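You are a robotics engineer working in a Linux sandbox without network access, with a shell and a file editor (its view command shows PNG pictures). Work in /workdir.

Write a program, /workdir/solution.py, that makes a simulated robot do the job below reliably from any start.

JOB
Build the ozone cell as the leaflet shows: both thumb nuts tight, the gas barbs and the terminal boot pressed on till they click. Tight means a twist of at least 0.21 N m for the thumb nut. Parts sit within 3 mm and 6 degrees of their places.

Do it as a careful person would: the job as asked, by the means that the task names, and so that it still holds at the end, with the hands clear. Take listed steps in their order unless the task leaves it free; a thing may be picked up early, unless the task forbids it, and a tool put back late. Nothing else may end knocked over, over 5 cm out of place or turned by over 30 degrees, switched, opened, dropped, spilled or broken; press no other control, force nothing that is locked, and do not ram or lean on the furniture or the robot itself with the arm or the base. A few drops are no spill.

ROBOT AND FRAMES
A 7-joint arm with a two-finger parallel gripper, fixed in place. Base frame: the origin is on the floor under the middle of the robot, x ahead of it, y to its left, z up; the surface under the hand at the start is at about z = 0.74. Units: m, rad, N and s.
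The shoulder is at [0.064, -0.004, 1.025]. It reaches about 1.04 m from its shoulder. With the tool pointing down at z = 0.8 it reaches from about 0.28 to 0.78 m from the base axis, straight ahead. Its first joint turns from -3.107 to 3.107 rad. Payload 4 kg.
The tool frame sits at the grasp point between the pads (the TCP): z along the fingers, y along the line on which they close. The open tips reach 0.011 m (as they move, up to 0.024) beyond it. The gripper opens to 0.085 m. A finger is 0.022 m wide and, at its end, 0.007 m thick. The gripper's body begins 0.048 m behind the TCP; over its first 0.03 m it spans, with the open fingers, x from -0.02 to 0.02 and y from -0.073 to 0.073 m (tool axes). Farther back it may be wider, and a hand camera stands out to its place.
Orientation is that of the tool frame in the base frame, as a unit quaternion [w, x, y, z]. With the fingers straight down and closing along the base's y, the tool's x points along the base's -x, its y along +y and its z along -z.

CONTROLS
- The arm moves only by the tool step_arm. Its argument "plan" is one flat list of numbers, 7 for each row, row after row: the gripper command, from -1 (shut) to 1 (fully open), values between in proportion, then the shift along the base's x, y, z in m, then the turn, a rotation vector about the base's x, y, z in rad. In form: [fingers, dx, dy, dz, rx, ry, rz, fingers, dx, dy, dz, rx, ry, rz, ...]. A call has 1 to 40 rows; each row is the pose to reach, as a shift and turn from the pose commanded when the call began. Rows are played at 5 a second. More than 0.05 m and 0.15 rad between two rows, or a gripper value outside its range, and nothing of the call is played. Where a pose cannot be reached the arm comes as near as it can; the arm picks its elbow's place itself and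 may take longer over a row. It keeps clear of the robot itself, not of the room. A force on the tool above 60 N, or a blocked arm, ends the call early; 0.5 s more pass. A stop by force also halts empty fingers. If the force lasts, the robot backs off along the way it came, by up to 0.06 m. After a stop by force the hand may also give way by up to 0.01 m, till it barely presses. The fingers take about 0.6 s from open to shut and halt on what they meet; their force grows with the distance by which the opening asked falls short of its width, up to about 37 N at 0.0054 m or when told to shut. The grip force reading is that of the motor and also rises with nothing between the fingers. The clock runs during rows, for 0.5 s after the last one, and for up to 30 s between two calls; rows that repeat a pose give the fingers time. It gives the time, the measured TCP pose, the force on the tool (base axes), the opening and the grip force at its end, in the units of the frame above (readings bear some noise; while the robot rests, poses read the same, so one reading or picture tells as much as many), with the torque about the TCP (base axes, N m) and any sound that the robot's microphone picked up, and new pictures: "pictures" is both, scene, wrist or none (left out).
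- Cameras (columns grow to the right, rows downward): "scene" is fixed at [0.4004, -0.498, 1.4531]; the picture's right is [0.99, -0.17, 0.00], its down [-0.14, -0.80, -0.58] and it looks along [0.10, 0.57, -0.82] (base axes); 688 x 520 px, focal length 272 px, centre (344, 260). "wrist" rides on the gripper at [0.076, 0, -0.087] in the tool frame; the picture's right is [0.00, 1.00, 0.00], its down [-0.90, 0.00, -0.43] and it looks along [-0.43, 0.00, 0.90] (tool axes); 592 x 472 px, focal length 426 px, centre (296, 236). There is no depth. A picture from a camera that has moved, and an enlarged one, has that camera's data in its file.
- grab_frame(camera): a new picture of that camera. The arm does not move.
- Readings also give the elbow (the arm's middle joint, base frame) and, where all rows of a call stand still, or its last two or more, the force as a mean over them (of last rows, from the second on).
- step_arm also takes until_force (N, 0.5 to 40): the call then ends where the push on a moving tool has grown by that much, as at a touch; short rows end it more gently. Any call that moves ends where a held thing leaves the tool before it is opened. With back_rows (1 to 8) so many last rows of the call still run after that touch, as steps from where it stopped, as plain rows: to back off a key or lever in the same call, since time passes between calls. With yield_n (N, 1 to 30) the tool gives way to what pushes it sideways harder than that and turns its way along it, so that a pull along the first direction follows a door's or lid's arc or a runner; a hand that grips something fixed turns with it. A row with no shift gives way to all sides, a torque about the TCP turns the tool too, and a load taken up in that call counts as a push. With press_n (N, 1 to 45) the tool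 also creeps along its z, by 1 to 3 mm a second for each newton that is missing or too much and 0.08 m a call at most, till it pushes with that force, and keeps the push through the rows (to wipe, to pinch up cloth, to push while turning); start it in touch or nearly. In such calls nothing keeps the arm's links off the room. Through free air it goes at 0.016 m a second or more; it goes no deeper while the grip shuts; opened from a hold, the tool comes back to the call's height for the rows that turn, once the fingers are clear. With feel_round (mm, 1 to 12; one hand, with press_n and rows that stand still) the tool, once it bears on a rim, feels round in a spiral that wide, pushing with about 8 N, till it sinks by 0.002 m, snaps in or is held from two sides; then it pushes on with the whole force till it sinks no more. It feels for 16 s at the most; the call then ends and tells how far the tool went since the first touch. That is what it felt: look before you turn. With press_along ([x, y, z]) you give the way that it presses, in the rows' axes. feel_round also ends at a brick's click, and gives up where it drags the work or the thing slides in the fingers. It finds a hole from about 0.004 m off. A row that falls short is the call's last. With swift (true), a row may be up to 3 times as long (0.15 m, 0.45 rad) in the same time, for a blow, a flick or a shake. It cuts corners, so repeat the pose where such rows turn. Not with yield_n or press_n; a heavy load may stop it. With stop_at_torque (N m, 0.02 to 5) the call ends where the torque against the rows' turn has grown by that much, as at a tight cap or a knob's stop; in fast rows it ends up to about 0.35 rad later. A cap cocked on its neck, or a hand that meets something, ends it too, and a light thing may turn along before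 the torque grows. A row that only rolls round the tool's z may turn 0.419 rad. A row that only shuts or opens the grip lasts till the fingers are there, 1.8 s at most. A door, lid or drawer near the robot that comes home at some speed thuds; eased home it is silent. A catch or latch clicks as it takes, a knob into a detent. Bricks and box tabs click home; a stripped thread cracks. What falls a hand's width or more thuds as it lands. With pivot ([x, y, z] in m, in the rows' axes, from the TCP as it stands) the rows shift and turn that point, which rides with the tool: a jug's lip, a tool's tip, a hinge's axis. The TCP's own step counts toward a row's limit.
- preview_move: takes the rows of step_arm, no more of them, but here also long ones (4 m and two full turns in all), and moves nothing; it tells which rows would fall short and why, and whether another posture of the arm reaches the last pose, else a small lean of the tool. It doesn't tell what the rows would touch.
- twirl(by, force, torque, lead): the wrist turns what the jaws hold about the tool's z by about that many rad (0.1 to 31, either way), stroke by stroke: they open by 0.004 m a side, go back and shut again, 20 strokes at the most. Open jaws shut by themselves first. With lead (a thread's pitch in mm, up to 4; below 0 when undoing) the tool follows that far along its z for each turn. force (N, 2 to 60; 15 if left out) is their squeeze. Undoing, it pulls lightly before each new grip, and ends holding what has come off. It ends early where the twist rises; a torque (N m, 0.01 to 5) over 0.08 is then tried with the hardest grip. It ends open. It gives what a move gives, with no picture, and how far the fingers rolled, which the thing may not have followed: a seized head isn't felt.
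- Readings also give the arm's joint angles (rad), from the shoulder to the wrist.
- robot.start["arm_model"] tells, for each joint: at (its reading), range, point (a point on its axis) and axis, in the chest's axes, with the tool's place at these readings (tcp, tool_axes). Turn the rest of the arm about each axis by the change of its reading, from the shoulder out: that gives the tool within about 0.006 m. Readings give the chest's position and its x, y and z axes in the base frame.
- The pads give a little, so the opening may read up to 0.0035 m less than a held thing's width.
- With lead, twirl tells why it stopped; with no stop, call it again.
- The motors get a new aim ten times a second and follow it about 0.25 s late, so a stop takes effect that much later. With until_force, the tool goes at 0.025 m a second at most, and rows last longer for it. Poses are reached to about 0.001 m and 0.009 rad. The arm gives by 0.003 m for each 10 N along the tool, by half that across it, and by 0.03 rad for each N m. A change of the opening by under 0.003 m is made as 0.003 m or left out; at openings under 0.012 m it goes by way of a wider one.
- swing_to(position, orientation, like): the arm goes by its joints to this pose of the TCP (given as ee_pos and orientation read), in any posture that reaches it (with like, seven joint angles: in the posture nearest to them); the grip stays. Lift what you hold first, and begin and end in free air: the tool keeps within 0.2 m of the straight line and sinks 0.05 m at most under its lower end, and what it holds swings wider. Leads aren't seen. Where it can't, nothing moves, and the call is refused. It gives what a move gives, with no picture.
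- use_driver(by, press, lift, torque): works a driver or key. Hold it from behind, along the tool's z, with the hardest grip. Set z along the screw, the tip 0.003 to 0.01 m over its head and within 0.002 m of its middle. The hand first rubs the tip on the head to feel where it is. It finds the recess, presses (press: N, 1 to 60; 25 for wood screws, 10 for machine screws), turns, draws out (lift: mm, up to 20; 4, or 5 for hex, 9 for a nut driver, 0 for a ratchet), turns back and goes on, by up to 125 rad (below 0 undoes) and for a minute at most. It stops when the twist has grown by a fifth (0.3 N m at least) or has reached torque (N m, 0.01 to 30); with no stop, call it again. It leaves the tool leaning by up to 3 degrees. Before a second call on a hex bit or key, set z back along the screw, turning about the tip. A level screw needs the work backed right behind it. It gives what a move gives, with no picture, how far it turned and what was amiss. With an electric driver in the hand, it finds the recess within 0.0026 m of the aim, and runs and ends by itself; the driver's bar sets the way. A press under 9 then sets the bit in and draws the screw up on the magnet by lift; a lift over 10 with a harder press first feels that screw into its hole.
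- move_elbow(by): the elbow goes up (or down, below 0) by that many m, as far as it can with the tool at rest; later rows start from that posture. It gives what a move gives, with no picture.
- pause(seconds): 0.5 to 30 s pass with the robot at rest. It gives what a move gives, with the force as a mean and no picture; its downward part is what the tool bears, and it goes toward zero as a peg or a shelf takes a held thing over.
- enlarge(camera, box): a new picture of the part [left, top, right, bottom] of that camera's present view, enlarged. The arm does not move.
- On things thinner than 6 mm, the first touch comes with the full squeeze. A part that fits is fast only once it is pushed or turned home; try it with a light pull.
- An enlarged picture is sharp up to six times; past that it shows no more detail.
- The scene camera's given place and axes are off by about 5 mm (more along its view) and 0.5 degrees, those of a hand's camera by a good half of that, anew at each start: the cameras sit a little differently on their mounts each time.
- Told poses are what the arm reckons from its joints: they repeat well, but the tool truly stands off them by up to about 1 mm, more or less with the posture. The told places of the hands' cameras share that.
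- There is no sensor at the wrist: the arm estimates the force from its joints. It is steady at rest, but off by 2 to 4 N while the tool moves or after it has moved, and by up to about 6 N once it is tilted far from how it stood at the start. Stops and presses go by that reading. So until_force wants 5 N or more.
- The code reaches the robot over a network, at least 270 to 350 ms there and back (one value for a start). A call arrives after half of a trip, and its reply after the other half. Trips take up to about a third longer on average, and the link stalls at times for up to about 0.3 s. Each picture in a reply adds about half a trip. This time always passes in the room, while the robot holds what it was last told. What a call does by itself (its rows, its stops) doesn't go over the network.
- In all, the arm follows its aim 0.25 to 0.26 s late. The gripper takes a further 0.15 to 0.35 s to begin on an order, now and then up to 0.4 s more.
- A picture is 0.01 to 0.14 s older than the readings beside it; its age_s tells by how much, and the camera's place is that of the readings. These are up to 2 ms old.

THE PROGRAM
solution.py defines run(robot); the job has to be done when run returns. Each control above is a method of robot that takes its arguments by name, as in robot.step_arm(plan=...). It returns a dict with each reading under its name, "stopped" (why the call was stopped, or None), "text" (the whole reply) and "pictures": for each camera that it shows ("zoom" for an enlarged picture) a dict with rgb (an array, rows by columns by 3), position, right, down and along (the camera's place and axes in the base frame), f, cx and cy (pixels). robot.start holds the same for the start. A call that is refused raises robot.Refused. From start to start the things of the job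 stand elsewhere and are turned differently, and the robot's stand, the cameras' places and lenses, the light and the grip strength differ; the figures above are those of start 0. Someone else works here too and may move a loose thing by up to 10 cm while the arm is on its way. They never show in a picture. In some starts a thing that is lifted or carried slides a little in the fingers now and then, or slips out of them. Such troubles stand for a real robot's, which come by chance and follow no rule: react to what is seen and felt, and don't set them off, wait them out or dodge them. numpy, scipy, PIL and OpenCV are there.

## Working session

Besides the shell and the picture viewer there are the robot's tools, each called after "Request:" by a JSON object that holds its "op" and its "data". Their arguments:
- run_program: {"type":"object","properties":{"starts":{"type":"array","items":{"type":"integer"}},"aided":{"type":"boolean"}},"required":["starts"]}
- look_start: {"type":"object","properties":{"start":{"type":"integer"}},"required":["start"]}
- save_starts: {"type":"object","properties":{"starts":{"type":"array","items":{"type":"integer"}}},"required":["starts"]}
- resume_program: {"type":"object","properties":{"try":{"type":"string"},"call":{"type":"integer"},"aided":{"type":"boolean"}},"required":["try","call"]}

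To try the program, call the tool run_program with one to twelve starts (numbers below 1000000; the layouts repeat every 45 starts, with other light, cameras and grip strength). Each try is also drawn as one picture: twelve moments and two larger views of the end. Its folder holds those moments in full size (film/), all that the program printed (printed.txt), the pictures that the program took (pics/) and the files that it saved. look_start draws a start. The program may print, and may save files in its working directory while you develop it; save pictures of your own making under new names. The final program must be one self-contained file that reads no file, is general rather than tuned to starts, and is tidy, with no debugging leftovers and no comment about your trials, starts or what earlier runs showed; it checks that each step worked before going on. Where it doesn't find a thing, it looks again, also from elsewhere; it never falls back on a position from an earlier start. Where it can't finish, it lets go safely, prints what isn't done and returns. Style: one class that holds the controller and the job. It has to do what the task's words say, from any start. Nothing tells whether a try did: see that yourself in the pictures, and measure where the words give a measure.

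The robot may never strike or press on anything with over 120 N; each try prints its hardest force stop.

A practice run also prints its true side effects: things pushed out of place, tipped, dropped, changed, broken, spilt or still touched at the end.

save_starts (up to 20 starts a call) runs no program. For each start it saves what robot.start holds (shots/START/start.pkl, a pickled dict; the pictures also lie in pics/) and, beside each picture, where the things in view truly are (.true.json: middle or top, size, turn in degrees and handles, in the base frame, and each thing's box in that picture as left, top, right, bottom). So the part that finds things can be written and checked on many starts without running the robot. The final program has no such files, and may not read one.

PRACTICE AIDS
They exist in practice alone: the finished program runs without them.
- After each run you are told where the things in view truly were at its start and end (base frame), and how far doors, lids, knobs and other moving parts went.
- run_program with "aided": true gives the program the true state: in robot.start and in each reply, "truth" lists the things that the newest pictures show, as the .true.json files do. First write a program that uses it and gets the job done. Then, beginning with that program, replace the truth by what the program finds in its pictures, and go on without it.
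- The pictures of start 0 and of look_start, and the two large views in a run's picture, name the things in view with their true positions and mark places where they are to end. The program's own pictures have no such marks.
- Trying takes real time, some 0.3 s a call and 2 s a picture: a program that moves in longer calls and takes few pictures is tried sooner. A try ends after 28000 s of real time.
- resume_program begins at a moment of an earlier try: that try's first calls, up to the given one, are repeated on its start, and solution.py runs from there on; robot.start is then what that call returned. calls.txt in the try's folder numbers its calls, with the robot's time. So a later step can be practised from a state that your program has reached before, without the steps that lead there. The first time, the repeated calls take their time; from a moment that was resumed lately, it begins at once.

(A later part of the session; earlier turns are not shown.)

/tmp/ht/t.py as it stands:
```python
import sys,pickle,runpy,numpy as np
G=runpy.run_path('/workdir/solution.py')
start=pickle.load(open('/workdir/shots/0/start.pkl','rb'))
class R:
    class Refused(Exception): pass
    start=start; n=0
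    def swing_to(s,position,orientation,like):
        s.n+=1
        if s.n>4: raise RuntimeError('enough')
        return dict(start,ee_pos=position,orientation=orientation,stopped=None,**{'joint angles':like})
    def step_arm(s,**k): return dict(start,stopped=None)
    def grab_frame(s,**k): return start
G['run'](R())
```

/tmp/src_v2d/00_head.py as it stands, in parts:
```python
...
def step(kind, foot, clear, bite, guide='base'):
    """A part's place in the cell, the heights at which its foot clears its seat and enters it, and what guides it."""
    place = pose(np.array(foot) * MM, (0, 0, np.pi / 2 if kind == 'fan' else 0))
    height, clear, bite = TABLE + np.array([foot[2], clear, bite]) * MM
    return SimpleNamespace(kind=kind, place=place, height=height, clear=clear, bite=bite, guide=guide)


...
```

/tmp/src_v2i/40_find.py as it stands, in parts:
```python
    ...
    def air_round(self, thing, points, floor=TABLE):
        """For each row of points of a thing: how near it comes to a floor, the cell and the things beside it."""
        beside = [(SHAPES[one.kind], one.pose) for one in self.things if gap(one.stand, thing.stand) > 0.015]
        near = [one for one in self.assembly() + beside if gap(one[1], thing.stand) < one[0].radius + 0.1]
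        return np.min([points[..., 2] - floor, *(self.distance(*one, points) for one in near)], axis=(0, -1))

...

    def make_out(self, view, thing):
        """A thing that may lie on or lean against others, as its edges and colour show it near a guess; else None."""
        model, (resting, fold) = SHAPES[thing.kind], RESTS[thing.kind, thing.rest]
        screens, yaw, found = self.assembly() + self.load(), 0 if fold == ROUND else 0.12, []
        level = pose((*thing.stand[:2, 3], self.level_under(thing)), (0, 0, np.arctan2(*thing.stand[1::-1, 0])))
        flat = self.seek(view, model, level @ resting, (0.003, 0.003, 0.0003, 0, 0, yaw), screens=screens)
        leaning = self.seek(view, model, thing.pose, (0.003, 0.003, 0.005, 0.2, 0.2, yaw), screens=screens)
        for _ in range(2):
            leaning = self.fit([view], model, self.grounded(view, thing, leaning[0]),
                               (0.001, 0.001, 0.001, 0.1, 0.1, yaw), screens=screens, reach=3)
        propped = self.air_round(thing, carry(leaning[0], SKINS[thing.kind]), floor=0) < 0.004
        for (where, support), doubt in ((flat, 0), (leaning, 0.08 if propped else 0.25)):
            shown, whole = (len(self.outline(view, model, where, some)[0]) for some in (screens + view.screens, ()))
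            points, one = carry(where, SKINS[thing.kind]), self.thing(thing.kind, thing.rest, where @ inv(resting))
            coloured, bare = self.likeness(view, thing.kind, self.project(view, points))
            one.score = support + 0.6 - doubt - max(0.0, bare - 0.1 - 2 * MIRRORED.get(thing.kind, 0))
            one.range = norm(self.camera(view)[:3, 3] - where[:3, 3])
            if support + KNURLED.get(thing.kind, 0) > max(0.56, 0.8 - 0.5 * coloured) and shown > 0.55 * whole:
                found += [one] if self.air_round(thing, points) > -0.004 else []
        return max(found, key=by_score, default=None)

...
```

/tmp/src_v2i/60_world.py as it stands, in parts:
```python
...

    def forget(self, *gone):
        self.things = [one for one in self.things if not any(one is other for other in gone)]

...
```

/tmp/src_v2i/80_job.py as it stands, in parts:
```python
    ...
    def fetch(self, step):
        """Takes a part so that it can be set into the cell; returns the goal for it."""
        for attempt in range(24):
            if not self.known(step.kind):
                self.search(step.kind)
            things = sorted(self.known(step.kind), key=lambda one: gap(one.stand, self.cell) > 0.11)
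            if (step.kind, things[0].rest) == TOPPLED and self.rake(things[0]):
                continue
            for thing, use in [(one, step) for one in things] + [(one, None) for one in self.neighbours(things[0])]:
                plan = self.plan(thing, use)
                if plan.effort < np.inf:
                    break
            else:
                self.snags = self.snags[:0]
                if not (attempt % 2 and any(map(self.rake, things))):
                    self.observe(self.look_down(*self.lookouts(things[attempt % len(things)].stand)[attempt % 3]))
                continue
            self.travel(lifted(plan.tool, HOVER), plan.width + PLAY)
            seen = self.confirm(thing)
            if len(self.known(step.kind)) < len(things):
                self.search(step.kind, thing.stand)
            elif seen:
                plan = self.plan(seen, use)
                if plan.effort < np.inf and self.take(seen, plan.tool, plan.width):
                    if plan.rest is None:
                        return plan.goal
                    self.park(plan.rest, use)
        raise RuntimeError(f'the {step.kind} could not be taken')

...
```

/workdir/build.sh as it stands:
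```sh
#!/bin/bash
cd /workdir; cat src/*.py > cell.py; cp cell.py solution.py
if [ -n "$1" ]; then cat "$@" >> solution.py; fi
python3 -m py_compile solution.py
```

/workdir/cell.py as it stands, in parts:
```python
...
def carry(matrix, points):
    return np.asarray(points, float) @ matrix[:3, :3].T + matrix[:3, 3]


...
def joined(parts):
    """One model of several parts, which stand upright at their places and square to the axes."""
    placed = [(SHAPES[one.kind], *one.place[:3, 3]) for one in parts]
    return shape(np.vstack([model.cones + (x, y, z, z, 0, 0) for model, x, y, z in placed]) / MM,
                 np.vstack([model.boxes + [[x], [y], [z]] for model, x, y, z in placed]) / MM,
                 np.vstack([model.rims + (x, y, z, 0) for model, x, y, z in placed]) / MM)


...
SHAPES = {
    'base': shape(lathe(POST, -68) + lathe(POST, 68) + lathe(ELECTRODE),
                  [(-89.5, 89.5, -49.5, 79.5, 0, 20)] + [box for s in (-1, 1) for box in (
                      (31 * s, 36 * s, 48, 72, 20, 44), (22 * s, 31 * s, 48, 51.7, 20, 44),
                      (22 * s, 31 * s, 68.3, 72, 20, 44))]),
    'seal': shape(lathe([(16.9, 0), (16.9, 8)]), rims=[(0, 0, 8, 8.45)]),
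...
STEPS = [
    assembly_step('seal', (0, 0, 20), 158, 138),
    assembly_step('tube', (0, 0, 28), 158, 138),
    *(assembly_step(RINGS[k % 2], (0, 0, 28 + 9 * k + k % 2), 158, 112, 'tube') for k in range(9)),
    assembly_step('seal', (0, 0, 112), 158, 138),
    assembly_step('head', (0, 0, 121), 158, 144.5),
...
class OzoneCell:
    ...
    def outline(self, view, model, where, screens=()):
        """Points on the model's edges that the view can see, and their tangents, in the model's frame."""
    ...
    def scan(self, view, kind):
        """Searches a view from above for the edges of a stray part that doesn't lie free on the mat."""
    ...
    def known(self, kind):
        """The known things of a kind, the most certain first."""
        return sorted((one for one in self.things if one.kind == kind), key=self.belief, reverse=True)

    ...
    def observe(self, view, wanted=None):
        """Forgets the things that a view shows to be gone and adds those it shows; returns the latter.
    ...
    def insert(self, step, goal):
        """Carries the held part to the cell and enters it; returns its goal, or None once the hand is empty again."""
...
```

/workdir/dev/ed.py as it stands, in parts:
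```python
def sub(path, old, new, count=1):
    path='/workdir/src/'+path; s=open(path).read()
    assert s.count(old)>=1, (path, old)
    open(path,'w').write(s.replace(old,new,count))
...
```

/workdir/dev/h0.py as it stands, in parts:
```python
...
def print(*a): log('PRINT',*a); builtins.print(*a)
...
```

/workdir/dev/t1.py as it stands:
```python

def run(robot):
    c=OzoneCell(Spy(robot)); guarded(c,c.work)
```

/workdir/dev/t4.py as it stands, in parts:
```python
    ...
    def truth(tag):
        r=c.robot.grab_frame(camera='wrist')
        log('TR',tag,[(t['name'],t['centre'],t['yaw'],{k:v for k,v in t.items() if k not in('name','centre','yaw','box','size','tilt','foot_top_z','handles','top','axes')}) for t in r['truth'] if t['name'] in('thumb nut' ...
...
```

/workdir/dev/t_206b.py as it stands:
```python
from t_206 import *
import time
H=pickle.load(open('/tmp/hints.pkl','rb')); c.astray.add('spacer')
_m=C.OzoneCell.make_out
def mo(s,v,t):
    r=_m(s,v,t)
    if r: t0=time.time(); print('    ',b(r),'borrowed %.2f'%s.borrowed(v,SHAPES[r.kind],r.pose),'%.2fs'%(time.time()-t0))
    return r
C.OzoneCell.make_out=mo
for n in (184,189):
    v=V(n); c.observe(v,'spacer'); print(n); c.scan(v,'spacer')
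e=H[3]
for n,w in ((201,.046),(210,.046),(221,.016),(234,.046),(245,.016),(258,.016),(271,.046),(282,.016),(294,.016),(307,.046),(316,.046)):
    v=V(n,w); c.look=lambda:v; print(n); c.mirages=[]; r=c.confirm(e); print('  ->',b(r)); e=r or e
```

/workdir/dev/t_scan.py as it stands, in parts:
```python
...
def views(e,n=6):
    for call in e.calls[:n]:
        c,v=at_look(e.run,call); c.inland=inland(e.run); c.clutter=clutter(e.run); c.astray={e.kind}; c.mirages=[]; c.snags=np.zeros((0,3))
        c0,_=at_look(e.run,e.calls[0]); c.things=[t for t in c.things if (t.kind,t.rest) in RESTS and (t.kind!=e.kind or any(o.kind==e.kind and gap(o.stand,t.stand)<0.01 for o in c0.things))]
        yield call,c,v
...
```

```bash
cd /workdir; python3 - <<'EOF'
import sys; sys.path.insert(0,'dev')
from ed import sub
sub('40_find.py','''    def make_out(self, view, thing):''','''    def borrowed(self, view, model, where):
        """The share of a model's edges that run along those of the cell, and so prove nothing."""
        pixels, normals = self.normals(view, where, *self.outline(view, model, where))
        others, across = self.normals(view, self.cell, *self.outline(view, joined(self.built), self.cell))
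        apart = pixels[:, None] - others
        along = (np.abs((apart * across).sum(2)) < 2.5) & (np.abs(normals @ across.T) > 0.95)
        return np.mean(np.any(along & (norm(apart, axis=2) < 10), axis=1))

    def make_out(self, view, thing):''')
EOF
./build.sh; cd dev; python3 t_206b.py; nproc
```

```text
0.7776774876006123 [565.78  -0.38 739.99  -0.01  -0.02 -89.39]
184
     spacer/l[622.  92. 758.] tilt17 s1.31 borrowed 0.94 0.07s
     spacer/l[535.  92. 759.] tilt22 s1.31 borrowed 0.90 0.07s
189
     spacer/l[620.  92. 756.] tilt23 s1.27 borrowed 0.90 0.02s
     spacer/l[533.  84. 760.] tilt23 s1.33 borrowed 0.69 0.02s
     spacer/l[533.  85. 760.] tilt23 s1.33 borrowed 0.69 0.02s
     spacer/l[544.  85. 760.] tilt24 s1.22 borrowed 0.62 0.02s
201
     spacer/l[531.  85. 762.] tilt37 s1.29 borrowed 0.77 0.06s
  -> spacer/l[531.  85. 762.] tilt37 s1.29
210
     spacer/l[532.  84. 762.] tilt41 s1.29 borrowed 0.76 0.07s
  -> spacer/l[532.  84. 762.] tilt41 s1.29
221
     spacer/l[539.  92. 759.] tilt23 s1.30 borrowed 0.72 0.05s
  -> spacer/l[539.  92. 759.] tilt23 s1.30
234
     spacer/l[535.  85. 762.] tilt42 s1.28 borrowed 0.73 0.07s
  -> spacer/l[535.  85. 762.] tilt42 s1.28
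245
     spacer/l[540.  91. 758.] tilt25 s1.33 borrowed 0.72 0.04s
  -> spacer/l[540.  91. 758.] tilt25 s1.33
258
     spacer/l[540.  92. 759.] tilt19 s1.27 borrowed 0.71 0.06s
  -> spacer/l[540.  92. 759.] tilt19 s1.27
271
     spacer/l[533.  85. 763.] tilt50 s1.26 borrowed 0.75 0.06s
  -> spacer/l[533.  85. 763.] tilt50 s1.26
282
     spacer/l[541.  92. 759.] tilt32 s1.33 borrowed 0.72 0.04s
  -> spacer/l[541.  92. 759.] tilt32 s1.33
294
     spacer/l[540.  92. 761.] tilt33 s1.24 borrowed 0.71 0.06s
  -> spacer/l[540.  92. 761.] tilt33 s1.24
307
     spacer/l[539.  86. 764.] tilt52 s1.25 borrowed 0.06 0.06s
  -> spacer/l[539.  86. 764.] tilt52 s1.25
316
     spacer/l[ 600. -216.  740.] tilt0 s1.56 borrowed 0.63 0.06s
  -> None
2
```

```bash
cd /workdir/dev; cat > t_bor.py <<'EOF'
from t_scan import *
part,n=map(int,sys.argv[1].split('/'))
for k,e in list(enumerate(E)):
    if not e.scans or k%n!=part: continue
    for call,c,v in views(e,4):
        k0=len(c.known(e.kind)); c.observe(v,e.kind)
        if len(c.known(e.kind))>k0: continue
        for f in sorted(c.scan(v,e.kind),key=lambda f:-f.score)[:2]:
            mid=carry(f.pose,SHAPES[f.kind].middle); d=(mid-e.truth[0])*1000 if e.truth else np.full(3,999.)
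            print(k,call,e.kind,f.rest,'REAL' if np.hypot(*d[:2])<12 else 'near' if np.hypot(*d[:2])<25 else 'FALSE',f'{f.score:.2f} {c.borrowed(v,SHAPES[f.kind],f.pose):.2f}',flush=True)
EOF
export OMP_NUM_THREADS=1 OPENBLAS_NUM_THREADS=1; (timeout 560 python3 t_bor.py 0/2 > /tmp/b0.txt 2>&1 &  timeout 560 python3 t_bor.py 1/2 > /tmp/b1.txt 2>&1; wait); cat /tmp/b0.txt /tmp/b1.txt | awk '{print $5, $3, $4, $6, $7}' | sort -k1,1 -k5,5n | awk '$5>0.15 || $1!="REAL"' | tail -80; cat /tmp/b0.txt /tmp/b1.txt | grep -c REAL; tail -n1 /tmp/b0.txt /tmp/b1.txt
```

```text
FALSE disc upright 1.21 0.00
FALSE disc upright 1.21 0.00
FALSE fan upright 1.18 0.00
FALSE nut inverted 0.60 0.00
FALSE nut lying 1.13 0.00
FALSE spacer lying 1.24 0.00
FALSE spacer lying 1.08 0.24
FALSE seal lying 1.16 0.25
FALSE spacer lying 1.18 0.27
FALSE seal upright 0.93 0.35
FALSE seal upright 1.16 0.37
FALSE disc lying 1.17 0.55
FALSE tube lying 1.46 0.61
FALSE tube lying 1.16 0.64
FALSE tube lying 1.21 0.67
FALSE fan upright 1.19 0.75
FALSE fan lying 1.30 0.78
FALSE nut lying 1.22 0.82
FALSE fan upright 1.08 0.88
FALSE nut lying 1.33 0.99
REAL nut upright 1.45 0.17
REAL nut upright 1.40 0.18
REAL tube lying 1.49 0.20
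REAL tube lying 1.49 0.20
REAL seal upright 1.55 0.29
REAL seal upright 1.55 0.30
REAL nut upright 1.30 0.31
REAL nut upright 1.31 0.32
near fan upright 1.17 0.00
near disc lying 1.20 0.68
91
==> /tmp/b0.txt <==
122 133 tube upright REAL 1.55 0.00

==> /tmp/b1.txt <==
123 412 nut lying FALSE 1.33 0.99
```

```bash
cd /workdir; python3 - <<'EOF'
import sys; sys.path.insert(0,'dev')
from ed import sub
sub('40_find.py','''                found += [one] if self.air_round(thing, points) > -0.004 else []
''','''                if self.air_round(thing, points) > -0.004 and self.borrowed(view, model, where) < 0.5:
                    found.append(one)
''')
sub('60_world.py','''    def forget(self, *gone):''','''    def needed(self, kind):
        """How many parts of a kind have yet to be set into the cell."""
        return sum(step.kind == kind for step in STEPS[len(self.built) - 1:])

    def forget(self, *gone):''')
sub('80_job.py','''            if len(self.known(step.kind)) < len(things):
''','''            if len(self.known(step.kind)) < min(len(things), self.needed(step.kind)):
''')
EOF
./build.sh; cd dev; python3 t_206b.py | head -8; export OMP_NUM_THREADS=1 OPENBLAS_NUM_THREADS=1; (timeout 500 python3 t_conf.py 0/2 > /tmp/c0.txt 2>&1 & timeout 500 python3 t_conf.py 1/2 > /tmp/c1.txt 2>&1; wait); cut -c1-200 /tmp/c0.txt /tmp/c1.txt
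```

```text
0.7776774876006123 [565.78  -0.38 739.99  -0.01  -0.02 -89.39]
184
189
201
  -> None
210
  -> None
221
028_start52 294 disc l old None new (array([589.22, 249.64, 739.99]), 0, np.float64(1.15))
028_start52 300 disc l old None new (array([589.39, 249.61, 739.99]), 0, np.float64(1.19))
21 of 23
028_start46 404 seal u old seal/u[ 377. -126.]s1.34 new (array([ 377.04, -126.49,  747.31]), 28, 1.27)
032_start59 267 disc u old disc/u[579. 215.]s1.48 new (array([579.16, 214.93, 752.21]), 26, 1.4)
37 of 39
```

```bash
cd /workdir; cp /tmp/solution_040.py dev/solution_040.py; ./build.sh dev/h0.py dev/t1.py; (cd /tmp/ht && python3 t.py 2>&1 | tail -3)
```

```text
The cell is not finished, as enough. Not done: seal, tube, disc, spacer, disc, spacer, disc, spacer, disc, spacer, disc, seal, head, nut, nut, boot, barb, barb, fan.
The hand could not withdraw, as enough.
```

Request:
{"op": "run_program", "data": {"starts": [196,206,43,198]}}

```text
start 196: the program ran to its end; ended at 1380 s after 566 calls; force stops 0; side effects: none; picture: runs/042_start196/film.png
truly, at the start (base frame, m): cell base middle [0.614, 0.092, 0.819], turned -91.0 degrees; tube seal middle [0.73, 0.105, 0.744], turned -98.0 degrees; tube seal middle [0.651, -0.093, 0.744], turned 4.0 degrees; ceramic tube middle [0.43, -0.031, 0.782], turned -160.0 degrees; cooling disc middle [0.463, 0.447, 0.745], turned 3.0 degrees; cell spacer middle [0.548, 0.251, 0.744], turned 22.0 degrees; cooling disc middle [0.365, 0.135, 0.745], turned 157.0 degrees; cell spacer middle [0.462, 0.241, 0.744], turned -101.0 degrees; cooling disc middle [0.592, 0.349, 0.745], turned 48.0 degrees; cell spacer middle [0.685, 0.268, 0.744], turned 76.0 degrees; cooling disc middle [0.452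, 0.106, 0.745], turned -82.0 degrees; cell spacer middle [0.527, -0.037, 0.744], turned -89.0 degrees; cooling disc middle [0.713, 0.466, 0.745], turned 50.0 degrees; cell head middle [0.523, -0.137, 0.75], turned 175.0 degrees; cell fan middle [0.364, -0.264, 0.77], turned -68.0 degrees; thumb nut middle [0.39, -0.08, 0.747], turned -77.0 degrees
truly, at the end (base frame, m): cell base middle [0.614, 0.092, 0.819], turned -91.0 degrees; cooling disc middle [0.599, 0.092, 0.809], turned 5.0 degrees; cooling disc middle [0.598, 0.092, 0.792], turned 168.0 degrees; cooling disc middle [0.599, 0.092, 0.845], turned 47.0 degrees; cooling disc middle [0.599, 0.092, 0.774], turned -41.0 degrees; cooling disc middle [0.598, 0.091, 0.827], turned 77.0 degrees; cell head middle [0.599, 0.092, 0.872], turned -91.0 degrees; cell fan middle [0.659, 0.092, 0.791], turned -91.0 degrees; thumb nut middle [0.6, 0.16, 0.884], turned -166.0 degrees; gas barb middle [0.6, 0.125, 0.891], turned 151.0 degrees; thumb nut middle [0.598, 0.024, 0.884], turned -174.0 degrees; gas barb middle [0.599, 0.059, 0.891], turned -94.0 degrees; terminal boot middle [0.599, 0.092, 0.892], turned -168.0 degrees
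The cell is built: both nuts are tight, and the boot, the barbs and the fan are home.

start 206: the program ran to its end; ended at 1271 s after 497 calls; force stops 0; side effects: none; picture: runs/042_start206/film.png
truly, at the start (base frame, m): cell base middle [0.582, 0.0, 0.819], turned -90.0 degrees; tube seal middle [0.445, 0.496, 0.744], turned -25.0 degrees; tube seal middle [0.573, 0.31, 0.744], turned -114.0 degrees; ceramic tube middle [0.687, -0.092, 0.782], turned 47.0 degrees; cooling disc middle [0.696, 0.174, 0.745], turned -103.0 degrees; cell spacer middle [0.56, 0.142, 0.744], turned 75.0 degrees; cooling disc middle [0.39, 0.394, 0.745], turned 38.0 degrees; cell spacer middle [0.551, 0.39, 0.744], turned 14.0 degrees; cooling disc middle [0.771, 0.377, 0.745], turned -134.0 degrees; cell spacer middle [0.574, 0.218, 0.744], turned 0.0 degrees; cooling disc middle [0.666, 0.323, 0.745], turned 26.0 degrees; cell spacer middle [0.717, 0.078, 0.744], turned -133.0 degrees; cooling disc middle [0.697, 0.492, 0.745], turned 120.0 degrees; cell head middle [0.389, 0.015, 0.75], turned 93.0 degrees; cell fan middle [0.453, -0.329, 0.77], turned -118.0 degrees; thumb nut middle [0.411, -0.464, 0.747], turned -30.0 degrees
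truly, at the end (base frame, m): cell base middle [0.582, 0.0, 0.819], turned -90.0 degrees; cooling disc middle [0.567, 0.0, 0.792], turned -108.0 degrees; cooling disc middle [0.566, 0.001, 0.774], turned 45.0 degrees; cooling disc middle [0.566, 0.0, 0.845], turned 151.0 degrees; cooling disc middle [0.566, 0.0, 0.809], turned 25.0 degrees; cooling disc middle [0.567, 0.0, 0.827], turned 31.0 degrees; cell head middle [0.568, 0.001, 0.872], turned 90.0 degrees; cell fan middle [0.628, 0.0, 0.791], turned -90.0 degrees; thumb nut middle [0.567, 0.068, 0.884], turned 45.0 degrees; gas barb middle [0.568, -0.032, 0.891], turned 168.0 degrees; thumb nut middle [0.567, -0.068, 0.884], turned -102.0 degrees; gas barb middle [0.567, 0.034, 0.891], turned 117.0 degrees; terminal boot middle [0.567, 0.0, 0.892], turned 119.0 degrees
The cell is built: both nuts are tight, and the boot, the barbs and the fan are home.

start 43: the program ran to its end; ended at 1244 s after 506 calls; force stops 0; side effects: none; picture: runs/042_start43/film.png
truly, at the start (base frame, m): cell base middle [0.662, 0.009, 0.819], turned 65.0 degrees; tube seal middle [0.398, 0.023, 0.744], turned -13.0 degrees; tube seal middle [0.475, 0.162, 0.744], turned -79.0 degrees; ceramic tube middle [0.727, -0.364, 0.782], turned -12.0 degrees; cooling disc middle [0.546, 0.185, 0.745], turned 3.0 degrees; cell spacer middle [0.428, 0.23, 0.744], turned 95.0 degrees; cooling disc middle [0.51, 0.069, 0.745], turned -41.0 degrees; cell spacer middle [0.587, 0.456, 0.744], turned 166.0 degrees; cooling disc middle [0.579, 0.308, 0.745], turned 19.0 degrees; cell spacer middle [0.473, -0.014, 0.744], turned 107.0 degrees; cooling disc middle [0.435, 0.494, 0.745], turned -39.0 degrees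; cell spacer middle [0.675, 0.178, 0.744], turned 21.0 degrees; cooling disc middle [0.715, 0.268, 0.745], turned -134.0 degrees; cell head middle [0.566, -0.235, 0.75], turned -90.0 degrees; cell fan middle [0.452, -0.427, 0.77], turned -103.0 degrees; thumb nut middle [0.447, -0.077, 0.747], turned 11.0 degrees
truly, at the end (base frame, m): cell base middle [0.663, 0.009, 0.819], turned 65.0 degrees; cooling disc middle [0.677, 0.003, 0.809], turned -12.0 degrees; cooling disc middle [0.676, 0.004, 0.774], turned -49.0 degrees; cooling disc middle [0.676, 0.003, 0.827], turned 11.0 degrees; cooling disc middle [0.677, 0.002, 0.845], turned -48.0 degrees; cooling disc middle [0.677, 0.003, 0.792], turned -144.0 degrees; cell head middle [0.677, 0.002, 0.872], turned 65.0 degrees; cell fan middle [0.623, 0.028, 0.791], turned 66.0 degrees; thumb nut middle [0.649, -0.059, 0.884], turned -72.0 degrees; gas barb middle [0.664, -0.028, 0.891], turned 166.0 degrees; thumb nut middle [0.705, 0.065, 0.884], turned 56.0 degrees; gas barb middle [0.691, 0.032, 0.891], turned 167.0 degrees; terminal boot middle [0.677, 0.003, 0.892], turned 156.0 degrees
The cell is built: both nuts are tight, and the boot, the barbs and the fan are home.

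start 198: the program ran to its end; ended at 1299 s after 544 calls; force stops 0; side effects: none; picture: runs/042_start198/film.png
truly, at the start (base frame, m): cell base middle [0.643, -0.097, 0.819], turned 113.0 degrees; tube seal middle [0.424, -0.093, 0.744], turned 112.0 degrees; tube seal middle [0.562, 0.377, 0.744], turned -60.0 degrees; ceramic tube middle [0.615, -0.468, 0.782], turned 135.0 degrees; cooling disc middle [0.408, 0.013, 0.745], turned -55.0 degrees; cell spacer middle [0.646, 0.355, 0.744], turned -8.0 degrees; cooling disc middle [0.511, 0.076, 0.745], turned -78.0 degrees; cell spacer middle [0.671, 0.169, 0.744], turned 109.0 degrees; cooling disc middle [0.345, 0.276, 0.745], turned -10.0 degrees; cell spacer middle [0.505, -0.07, 0.744], turned 149.0 degrees; cooling disc middle [0.456, 0.307, 0.745], turned 8.0 degrees; cell spacer middle [0.715, 0.281, 0.744], turned -42.0 degrees; cooling disc middle [0.4, 0.154, 0.745], turned -95.0 degrees; cell head middle [0.365, -0.437, 0.75], turned -104.0 degrees; cell fan middle [0.491, -0.365, 0.77], turned -102.0 degrees; thumb nut middle [0.737, -0.299, 0.747], turned 129.0 degrees
truly, at the end (base frame, m): cell base middle [0.643, -0.097, 0.819], turned 113.0 degrees; cooling disc middle [0.656, -0.092, 0.774], turned -51.0 degrees; cooling disc middle [0.657, -0.092, 0.809], turned -81.0 degrees; cooling disc middle [0.657, -0.092, 0.827], turned -10.0 degrees; cooling disc middle [0.656, -0.092, 0.845], turned 1.0 degrees; cooling disc middle [0.656, -0.092, 0.792], turned -127.0 degrees; cell head middle [0.657, -0.092, 0.872], turned -67.0 degrees; cell fan middle [0.602, -0.116, 0.791], turned 113.0 degrees; thumb nut middle [0.63, -0.029, 0.884], turned 139.0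 degrees; gas barb middle [0.67, -0.122, 0.891], turned -156.0 degrees; thumb nut middle [0.684, -0.154, 0.884], turned -148.0 degrees; gas barb middle [0.644, -0.061, 0.891], turned -160.0 degrees; terminal boot middle [0.657, -0.091, 0.892], turned -170.0 degrees
The cell is built: both nuts are tight, and the boot, the barbs and the fan are home.
```

```bash
cd /workdir; ./build.sh; awk '/==== step 0 /,/==== step 2 /' runs/042_start196/log.txt | grep -v "fit \|seek \|observe" | cut -c1-190 | sed -n '18,95p'; for s in 196 206 43 198; do echo "== $s"; grep -c "snap" runs/042_start$s/log.txt; grep "twirl" runs/042_start$s/log.txt | grep -c "torque asked"; grep "^tamp \|^recover\|^search\|take.*False" runs/042_start$s/log.txt | cut -c1-120; done
```

```text
see_base (view [1]) -> True 0.1s
   #33 step_arm 3r  t 82.8 [598.3  92.5 928.8] F [-0. -2. -1.] w 0.0321 5.9   
   #34 step_arm 1r {'until_force': 5} t 84.6 [598.3  92.3 905.8] F [ 0. -1.  0.] w 0.0332 10.1   
   #35 step_arm 1r  t 85.6 [598.2  92.3 905.8] F [ 0. -1.  0.] w 0.0336 32.8   
   #36 step_arm 1r {'until_force': 18} t 87.3 [598.9  92.2 891.5] F [-3. -1. 16.] w 0.0336 32.5   
enter (seal T[599.7  91.1 760. ] ([0. 0.] [-0.  0.] [0. 0.] [-0.  0.] [-0. -0.] [0. 0.] [ 0. -0.])) -> T[599.7  91.1 760. ] 0.0s
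insert (seal T[599.8  91.3 760. ]) -> T[599.7  91.1 760. ] 0.3s
   #37 step_arm 1r  t 89.1 [598.9  92.2 891.4] F [1. 0. 1.] w 0.0428 0.0   
   #38 step_arm 2r  t 90.3 [598.4  92.2 943.1] F [ 0. -0. -2.] w 0.0428 0.1   
   #39 step_arm 1r  t 91.4 [567.6  92.9 942.1] F [ 0. -1.  0.] w 0.0428 0.0   
   #40 grab_frame
see_base (view [1]) -> True 0.1s
rise (seal T[-0. -0. 20.] T[598.7  91.2 784.7]) -> 0.106 0.6s
tamping (seal T[599.7  91.  759.9] 0.106) -> (T[587.8  92.3 791.8] 0) 0.6s
   #41 step_arm 1r  t 94.4 [568.   92.8 942.3] F [ 1. -1.  0.] w 0.0276 0.1   
   #42 swing_to   t 100.1 [557.   96.2 949.2] F [ 1.  0. -0.] w 0.0276 0.0   
   #43 step_arm 1r  t 101.1 [586.7  93.1 949.3] F [-0. -0.  0.] w 0.0276 0.0   
   #44 step_arm 2r {'until_force': 8} t 103.7 [587.3  93.6 905.5] F [-0. -2.  0.] w 0.0276 0.0   
   #45 step_arm 1r  t 105.1 [587.2  93.7 905.4] F [-0. -2. -0.] w 0.0196 0.1   
   #46 step_arm 3r {'until_force': 30.0} t 107.3 [587.2  94.1 896. ] F [ 0. -2. -0.] w 0.0196 0.2 stopped in row 1: FORCE;  
   #47 step_arm 1r  t 108.4 [587.2  93.8 892.1] F [-0. -2.  0.] w 0.0196 0.1   
   #48 step_arm 1r  t 109.4 [586.7  93.1 887.9] F [-0. -0.  0.] w 0.0196 0.1   
   #49 step_arm 1r  t 110.5 [586.8  93.9 885.5] F [-2. -1.  3.] w 0.0196 0.0   
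   #50 step_arm 1r  t 111.5 [586.7  94.  885.5] F [-3. -2.  8.] w 0.0196 0.1   
   #51 step_arm 1r  t 112.5 [586.6  94.  885.2] F [-6. -2. 14.] w 0.0196 0.0   
   #52 step_arm 1r  t 113.6 [586.4  94.  880. ] F [-3. -2. 13.] w 0.0196 0.0   
   #53 step_arm 1r  t 114.7 [586.4  93.9 876.7] F [-3. -1. 14.] w 0.0196 0.1   
   #54 step_arm 1r  t 115.7 [586.2  93.9 872.3] F [-2. -2. 13.] w 0.0196 0.1   
   #55 step_arm 1r  t 116.8 [586.2  93.9 868.7] F [-2. -3. 14.] w 0.0196 0.1   
   #56 step_arm 1r  t 117.8 [586.3  93.8 864.7] F [-2. -2. 13.] w 0.0196 0.2   
   #57 step_arm 1r  t 118.8 [585.7  93.8 859.8] F [-3. -2. 14.] w 0.0196 0.2   
   #58 step_arm 1r  t 119.9 [585.7  94.  856.1] F [-3. -2. 14.] w 0.0196 0.1   
   #59 step_arm 1r  t 120.9 [585.   94.  853.2] F [-3. -1. 16.] w 0.0196 0.1   
   #60 step_arm 1r  t 122.0 [585.4  94.  850.1] F [-4. -1. 16.] w 0.0196 0.0   
   #61 step_arm 1r  t 123.0 [585.   93.9 846.2] F [-2. -1. 15.] w 0.0196 0.1   
   #62 step_arm 1r  t 124.0 [585.1  93.9 841.8] F [-2. -2. 16.] w 0.0196 0.2   
   #63 step_arm 1r  t 125.0 [585.3  94.1 837.7] F [-1. -1. 16.] w 0.0196 0.4   
   #64 step_arm 1r  t 126.0 [585.3  93.9 833.9] F [-2. -1. 15.] w 0.0196 0.2   
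   #65 step_arm 1r  t 127.0 [585.   93.9 830.7] F [-2. -2. 15.] w 0.0196 0.0   
   #66 step_arm 1r  t 128.1 [585.1  93.9 827.1] F [-2. -0. 16.] w 0.0196 0.1   
   #67 step_arm 1r  t 129.1 [585.1  94.1 823. ] F [-2. -1. 18.] w 0.0196 0.3   
   #68 step_arm 1r  t 130.2 [585.1  94.1 818.8] F [-2. -2. 17.] w 0.0196 0.5   
   #69 step_arm 1r  t 131.2 [585.1  94.1 814.7] F [-0. -2. 16.] w 0.0196 0.1   
   #70 step_arm 1r  t 132.2 [585.2  94.2 810.9] F [-2. -1. 18.] w 0.0196 0.2   
   #71 step_arm 1r  t 133.3 [585.1  94.  806.9] F [-3. -1. 18.] w 0.0196 0.2   
   #72 step_arm 1r  t 134.3 [585.   94.2 803.1] F [-3. -1. 18.] w 0.0196 0.3   
   #73 step_arm 1r  t 135.3 [585.1  94.  799.3] F [-4. -1. 17.] w 0.0196 0.0   
   #74 step_arm 1r  t 136.3 [585.   94.1 795.8] F [-2. -1. 18.] w 0.0196 0.3   
   #75 step_arm 1r  t 137.3 [586.2  93.7 792.8] F [-1. -2. 21.] w 0.0196 0.4   
   #76 step_arm 1r  t 138.4 [586.1  93.7 792.7] F [-4. -2. 28.] w 0.0196 0.1   
   #77 step_arm 1r  t 139.4 [585.9  93.7 792.5] F [-3. -2. 33.] w 0.0196 0.5   
   #78 step_arm 1r  t 140.4 [585.7  93.7 792.4] F [-5. -2. 40.] w 0.0196 0.5   
   #79 step_arm 1r  t 141.4 [585.6  94.  792.3] F [-5. -2. 44.] w 0.02 0.6   
   #80 step_arm 1r  t 142.5 [586.5  93.5 793. ] F [ 1. -2.  2.] w 0.0196 0.1   
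push (T[587.8  92.3 791.8] 42) -> None 0.1s
   #81 step_arm 1r  t 143.7 [585.7  93.4 795.6] F [ 0. -1. -1.] w 0.0196 0.0   
   #82 step_arm 1r  t 145.2 [586.1  93.4 796.1] F [-0. -1. -1.] w 0.0276 0.0   
   #83 step_arm 4r  t 146.8 [585.2  94.3 949.6] F [-1. -2. -2.] w 0.0276 0.1   
tamp (seal T[587.8  92.3 791.8] 0.106 0 42) -> 0.00179 0.1s
secure (seal T[599.7  91.1 760. ]) -> T[-0. -0. 20.] 1.3s
install (seal) -> None 2.5s
==== step 1 tube
== saved step1 at call 83
plan (tube/u[432. -31.]s1.80 tube) -> plan(1.58 rest=None lean=0) 3.6s
   #84 step_arm 1r  t 151.8 [585.5  93.9 949.4] F [-1. -1. -1.] w 0.0316 0.1   
   #85 swing_to   t 156.6 [431.1 -30.4 924.8] F [-0. -0.  0.] w 0.0316 0.2   
   #86 grab_frame
confirm (tube/u[432. -31.]s1.80) -> tube/u[431. -32.]s1.94 0.7s
plan (tube/u[431. -32.]s1.94 tube) -> plan(1.45 rest=None lean=0) 3.3s
   #87 step_arm 4r  t 163.0 [431.  -30.6 851. ] F [ 0. -1.  2.] w 0.0316 0.1   
   #88 step_arm 1r {'until_force': 8} t 164.8 [431.  -30.7 825.2] F [ 0. -0.  1.] w 0.0316 0.1   
   #89 step_arm 1r  t 166.3 [430.9 -30.8 825.1] F [-0. -0.  1.] w 0.0237 34.0   
   #90 step_arm 2r  t 167.5 [430.9 -30.8 825.1] F [-0. -1.  1.] w 0.0237 33.7   
   #91 step_arm 5r  t 169.3 [430.9 -31.  925.8] F [-0. -1. -1.] w 0.0237 33.3   
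take (tube/u[431. -32.]s1.94 T[431.1 -31.6 825.5] 0.024) -> True 0.0s
   #92 swing_to   t 172.0 [ 573.8   77.  1003.3] F [-1. -2. -0.] w 0.0237 33.6   
   #93 grab_frame
see_held (view) -> True 0.1s
== 196
3
2
tamp (seal T[587.8  92.3 791.8] 0.106 0 42) -> 0.00179 0.1s
take (disc/u[453. 105.]s1.84 T[453.2 104.9 762. ] 0.056) -> False 0.0s
tamp (spacer T[587.8  93.7 809.3] 0.00468 0 12) -> 0.00146 0.1s
tamp (seal T[599.6  91.2 883.4] 0.0188 0 42) -> 0.000938 0.1s
tamp (nut T[599.   23.9 915.2] 0.00298 0 5) -> 0.00041 0.1s
== 206
3
2
tamp (seal T[553.9  -1.4 791.9] 0.106 0 42) -> 0.00117 0.2s
tamp (seal T[565.9  -0.  883.8] 0.0156 0 42) -> 0.000885 0.1s
== 43
3
2
tamp (seal T[664.6   6.1 791.9] 0.107 0 42) -> 0.00174 0.1s
tamp (seal T[675.8   2.  883.9] 0.0143 0 42) -> 0.00127 0.1s
tamp (nut T[705.4  63.2 915.2] 0.00765 0 5) -> 0.00103 0.1s
== 198
3
2
tamp (seal T[645.8 -95.5 792. ] 0.111 0 42) -> 0.00555 0.1s
tamp (seal T[646.6 -95.2 792. ] 0.00421 0 48) -> 0.00182 0.0s
take (tube/u[ 616. -470.]s1.91 T[ 614.3 -468.5  827. ] 0.024) -> False 0.0s
tamp (seal T[657.3 -92.7 883.7] 0.0198 0 42) -> 0.00149 0.1s
tamp (nut T[631.2 -30.1 914.8] 0.00296 0 5) -> 0.00163 0.1s
```

```bash
cd /workdir; ./build.sh; diff dev/solution_040.py solution.py; awk 'length>120' solution.py | wc -l; grep -c "^class " solution.py; grep -n "open(\|pickle\|truth\|log(" solution.py; python3 -m pyflakes solution.py 2>&1 | head -3; rm -rf /tmp/src_v2j; cp -r src /tmp/src_v2j
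```

```text
660a661,668
>     def borrowed(self, view, model, where):
>         """The share of a model's edges that run along those of the cell, and so prove nothing."""
>         pixels, normals = self.normals(view, where, *self.outline(view, model, where))
>         others, across = self.normals(view, self.cell, *self.outline(view, joined(self.built), self.cell))
>         apart = pixels[:, None] - others
>         along = (np.abs((apart * across).sum(2)) < 2.5) & (np.abs(normals @ across.T) > 0.95)
>         return np.mean(np.any(along & (norm(apart, axis=2) < 10), axis=1))
> 
679c687,688
<                 found += [one] if self.air_round(thing, points) > -0.004 else []
---
>                 if self.air_round(thing, points) > -0.004 and self.borrowed(view, model, where) < 0.5:
>                     found.append(one)
901a911,914
>     def needed(self, kind):
>         """How many parts of a kind have yet to be set into the cell."""
>         return sum(step.kind == kind for step in STEPS[len(self.built) - 1:])
> 
1225c1238
<             if len(self.known(step.kind)) < len(things):
---
>             if len(self.known(step.kind)) < min(len(things), self.needed(step.kind)):
0
1
525:        logs = np.log(cv2.GaussianBlur(view.rgb.astype(np.float32), (0, 0), 0.8) + 8)
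python3.13: No module named pyflakes
```

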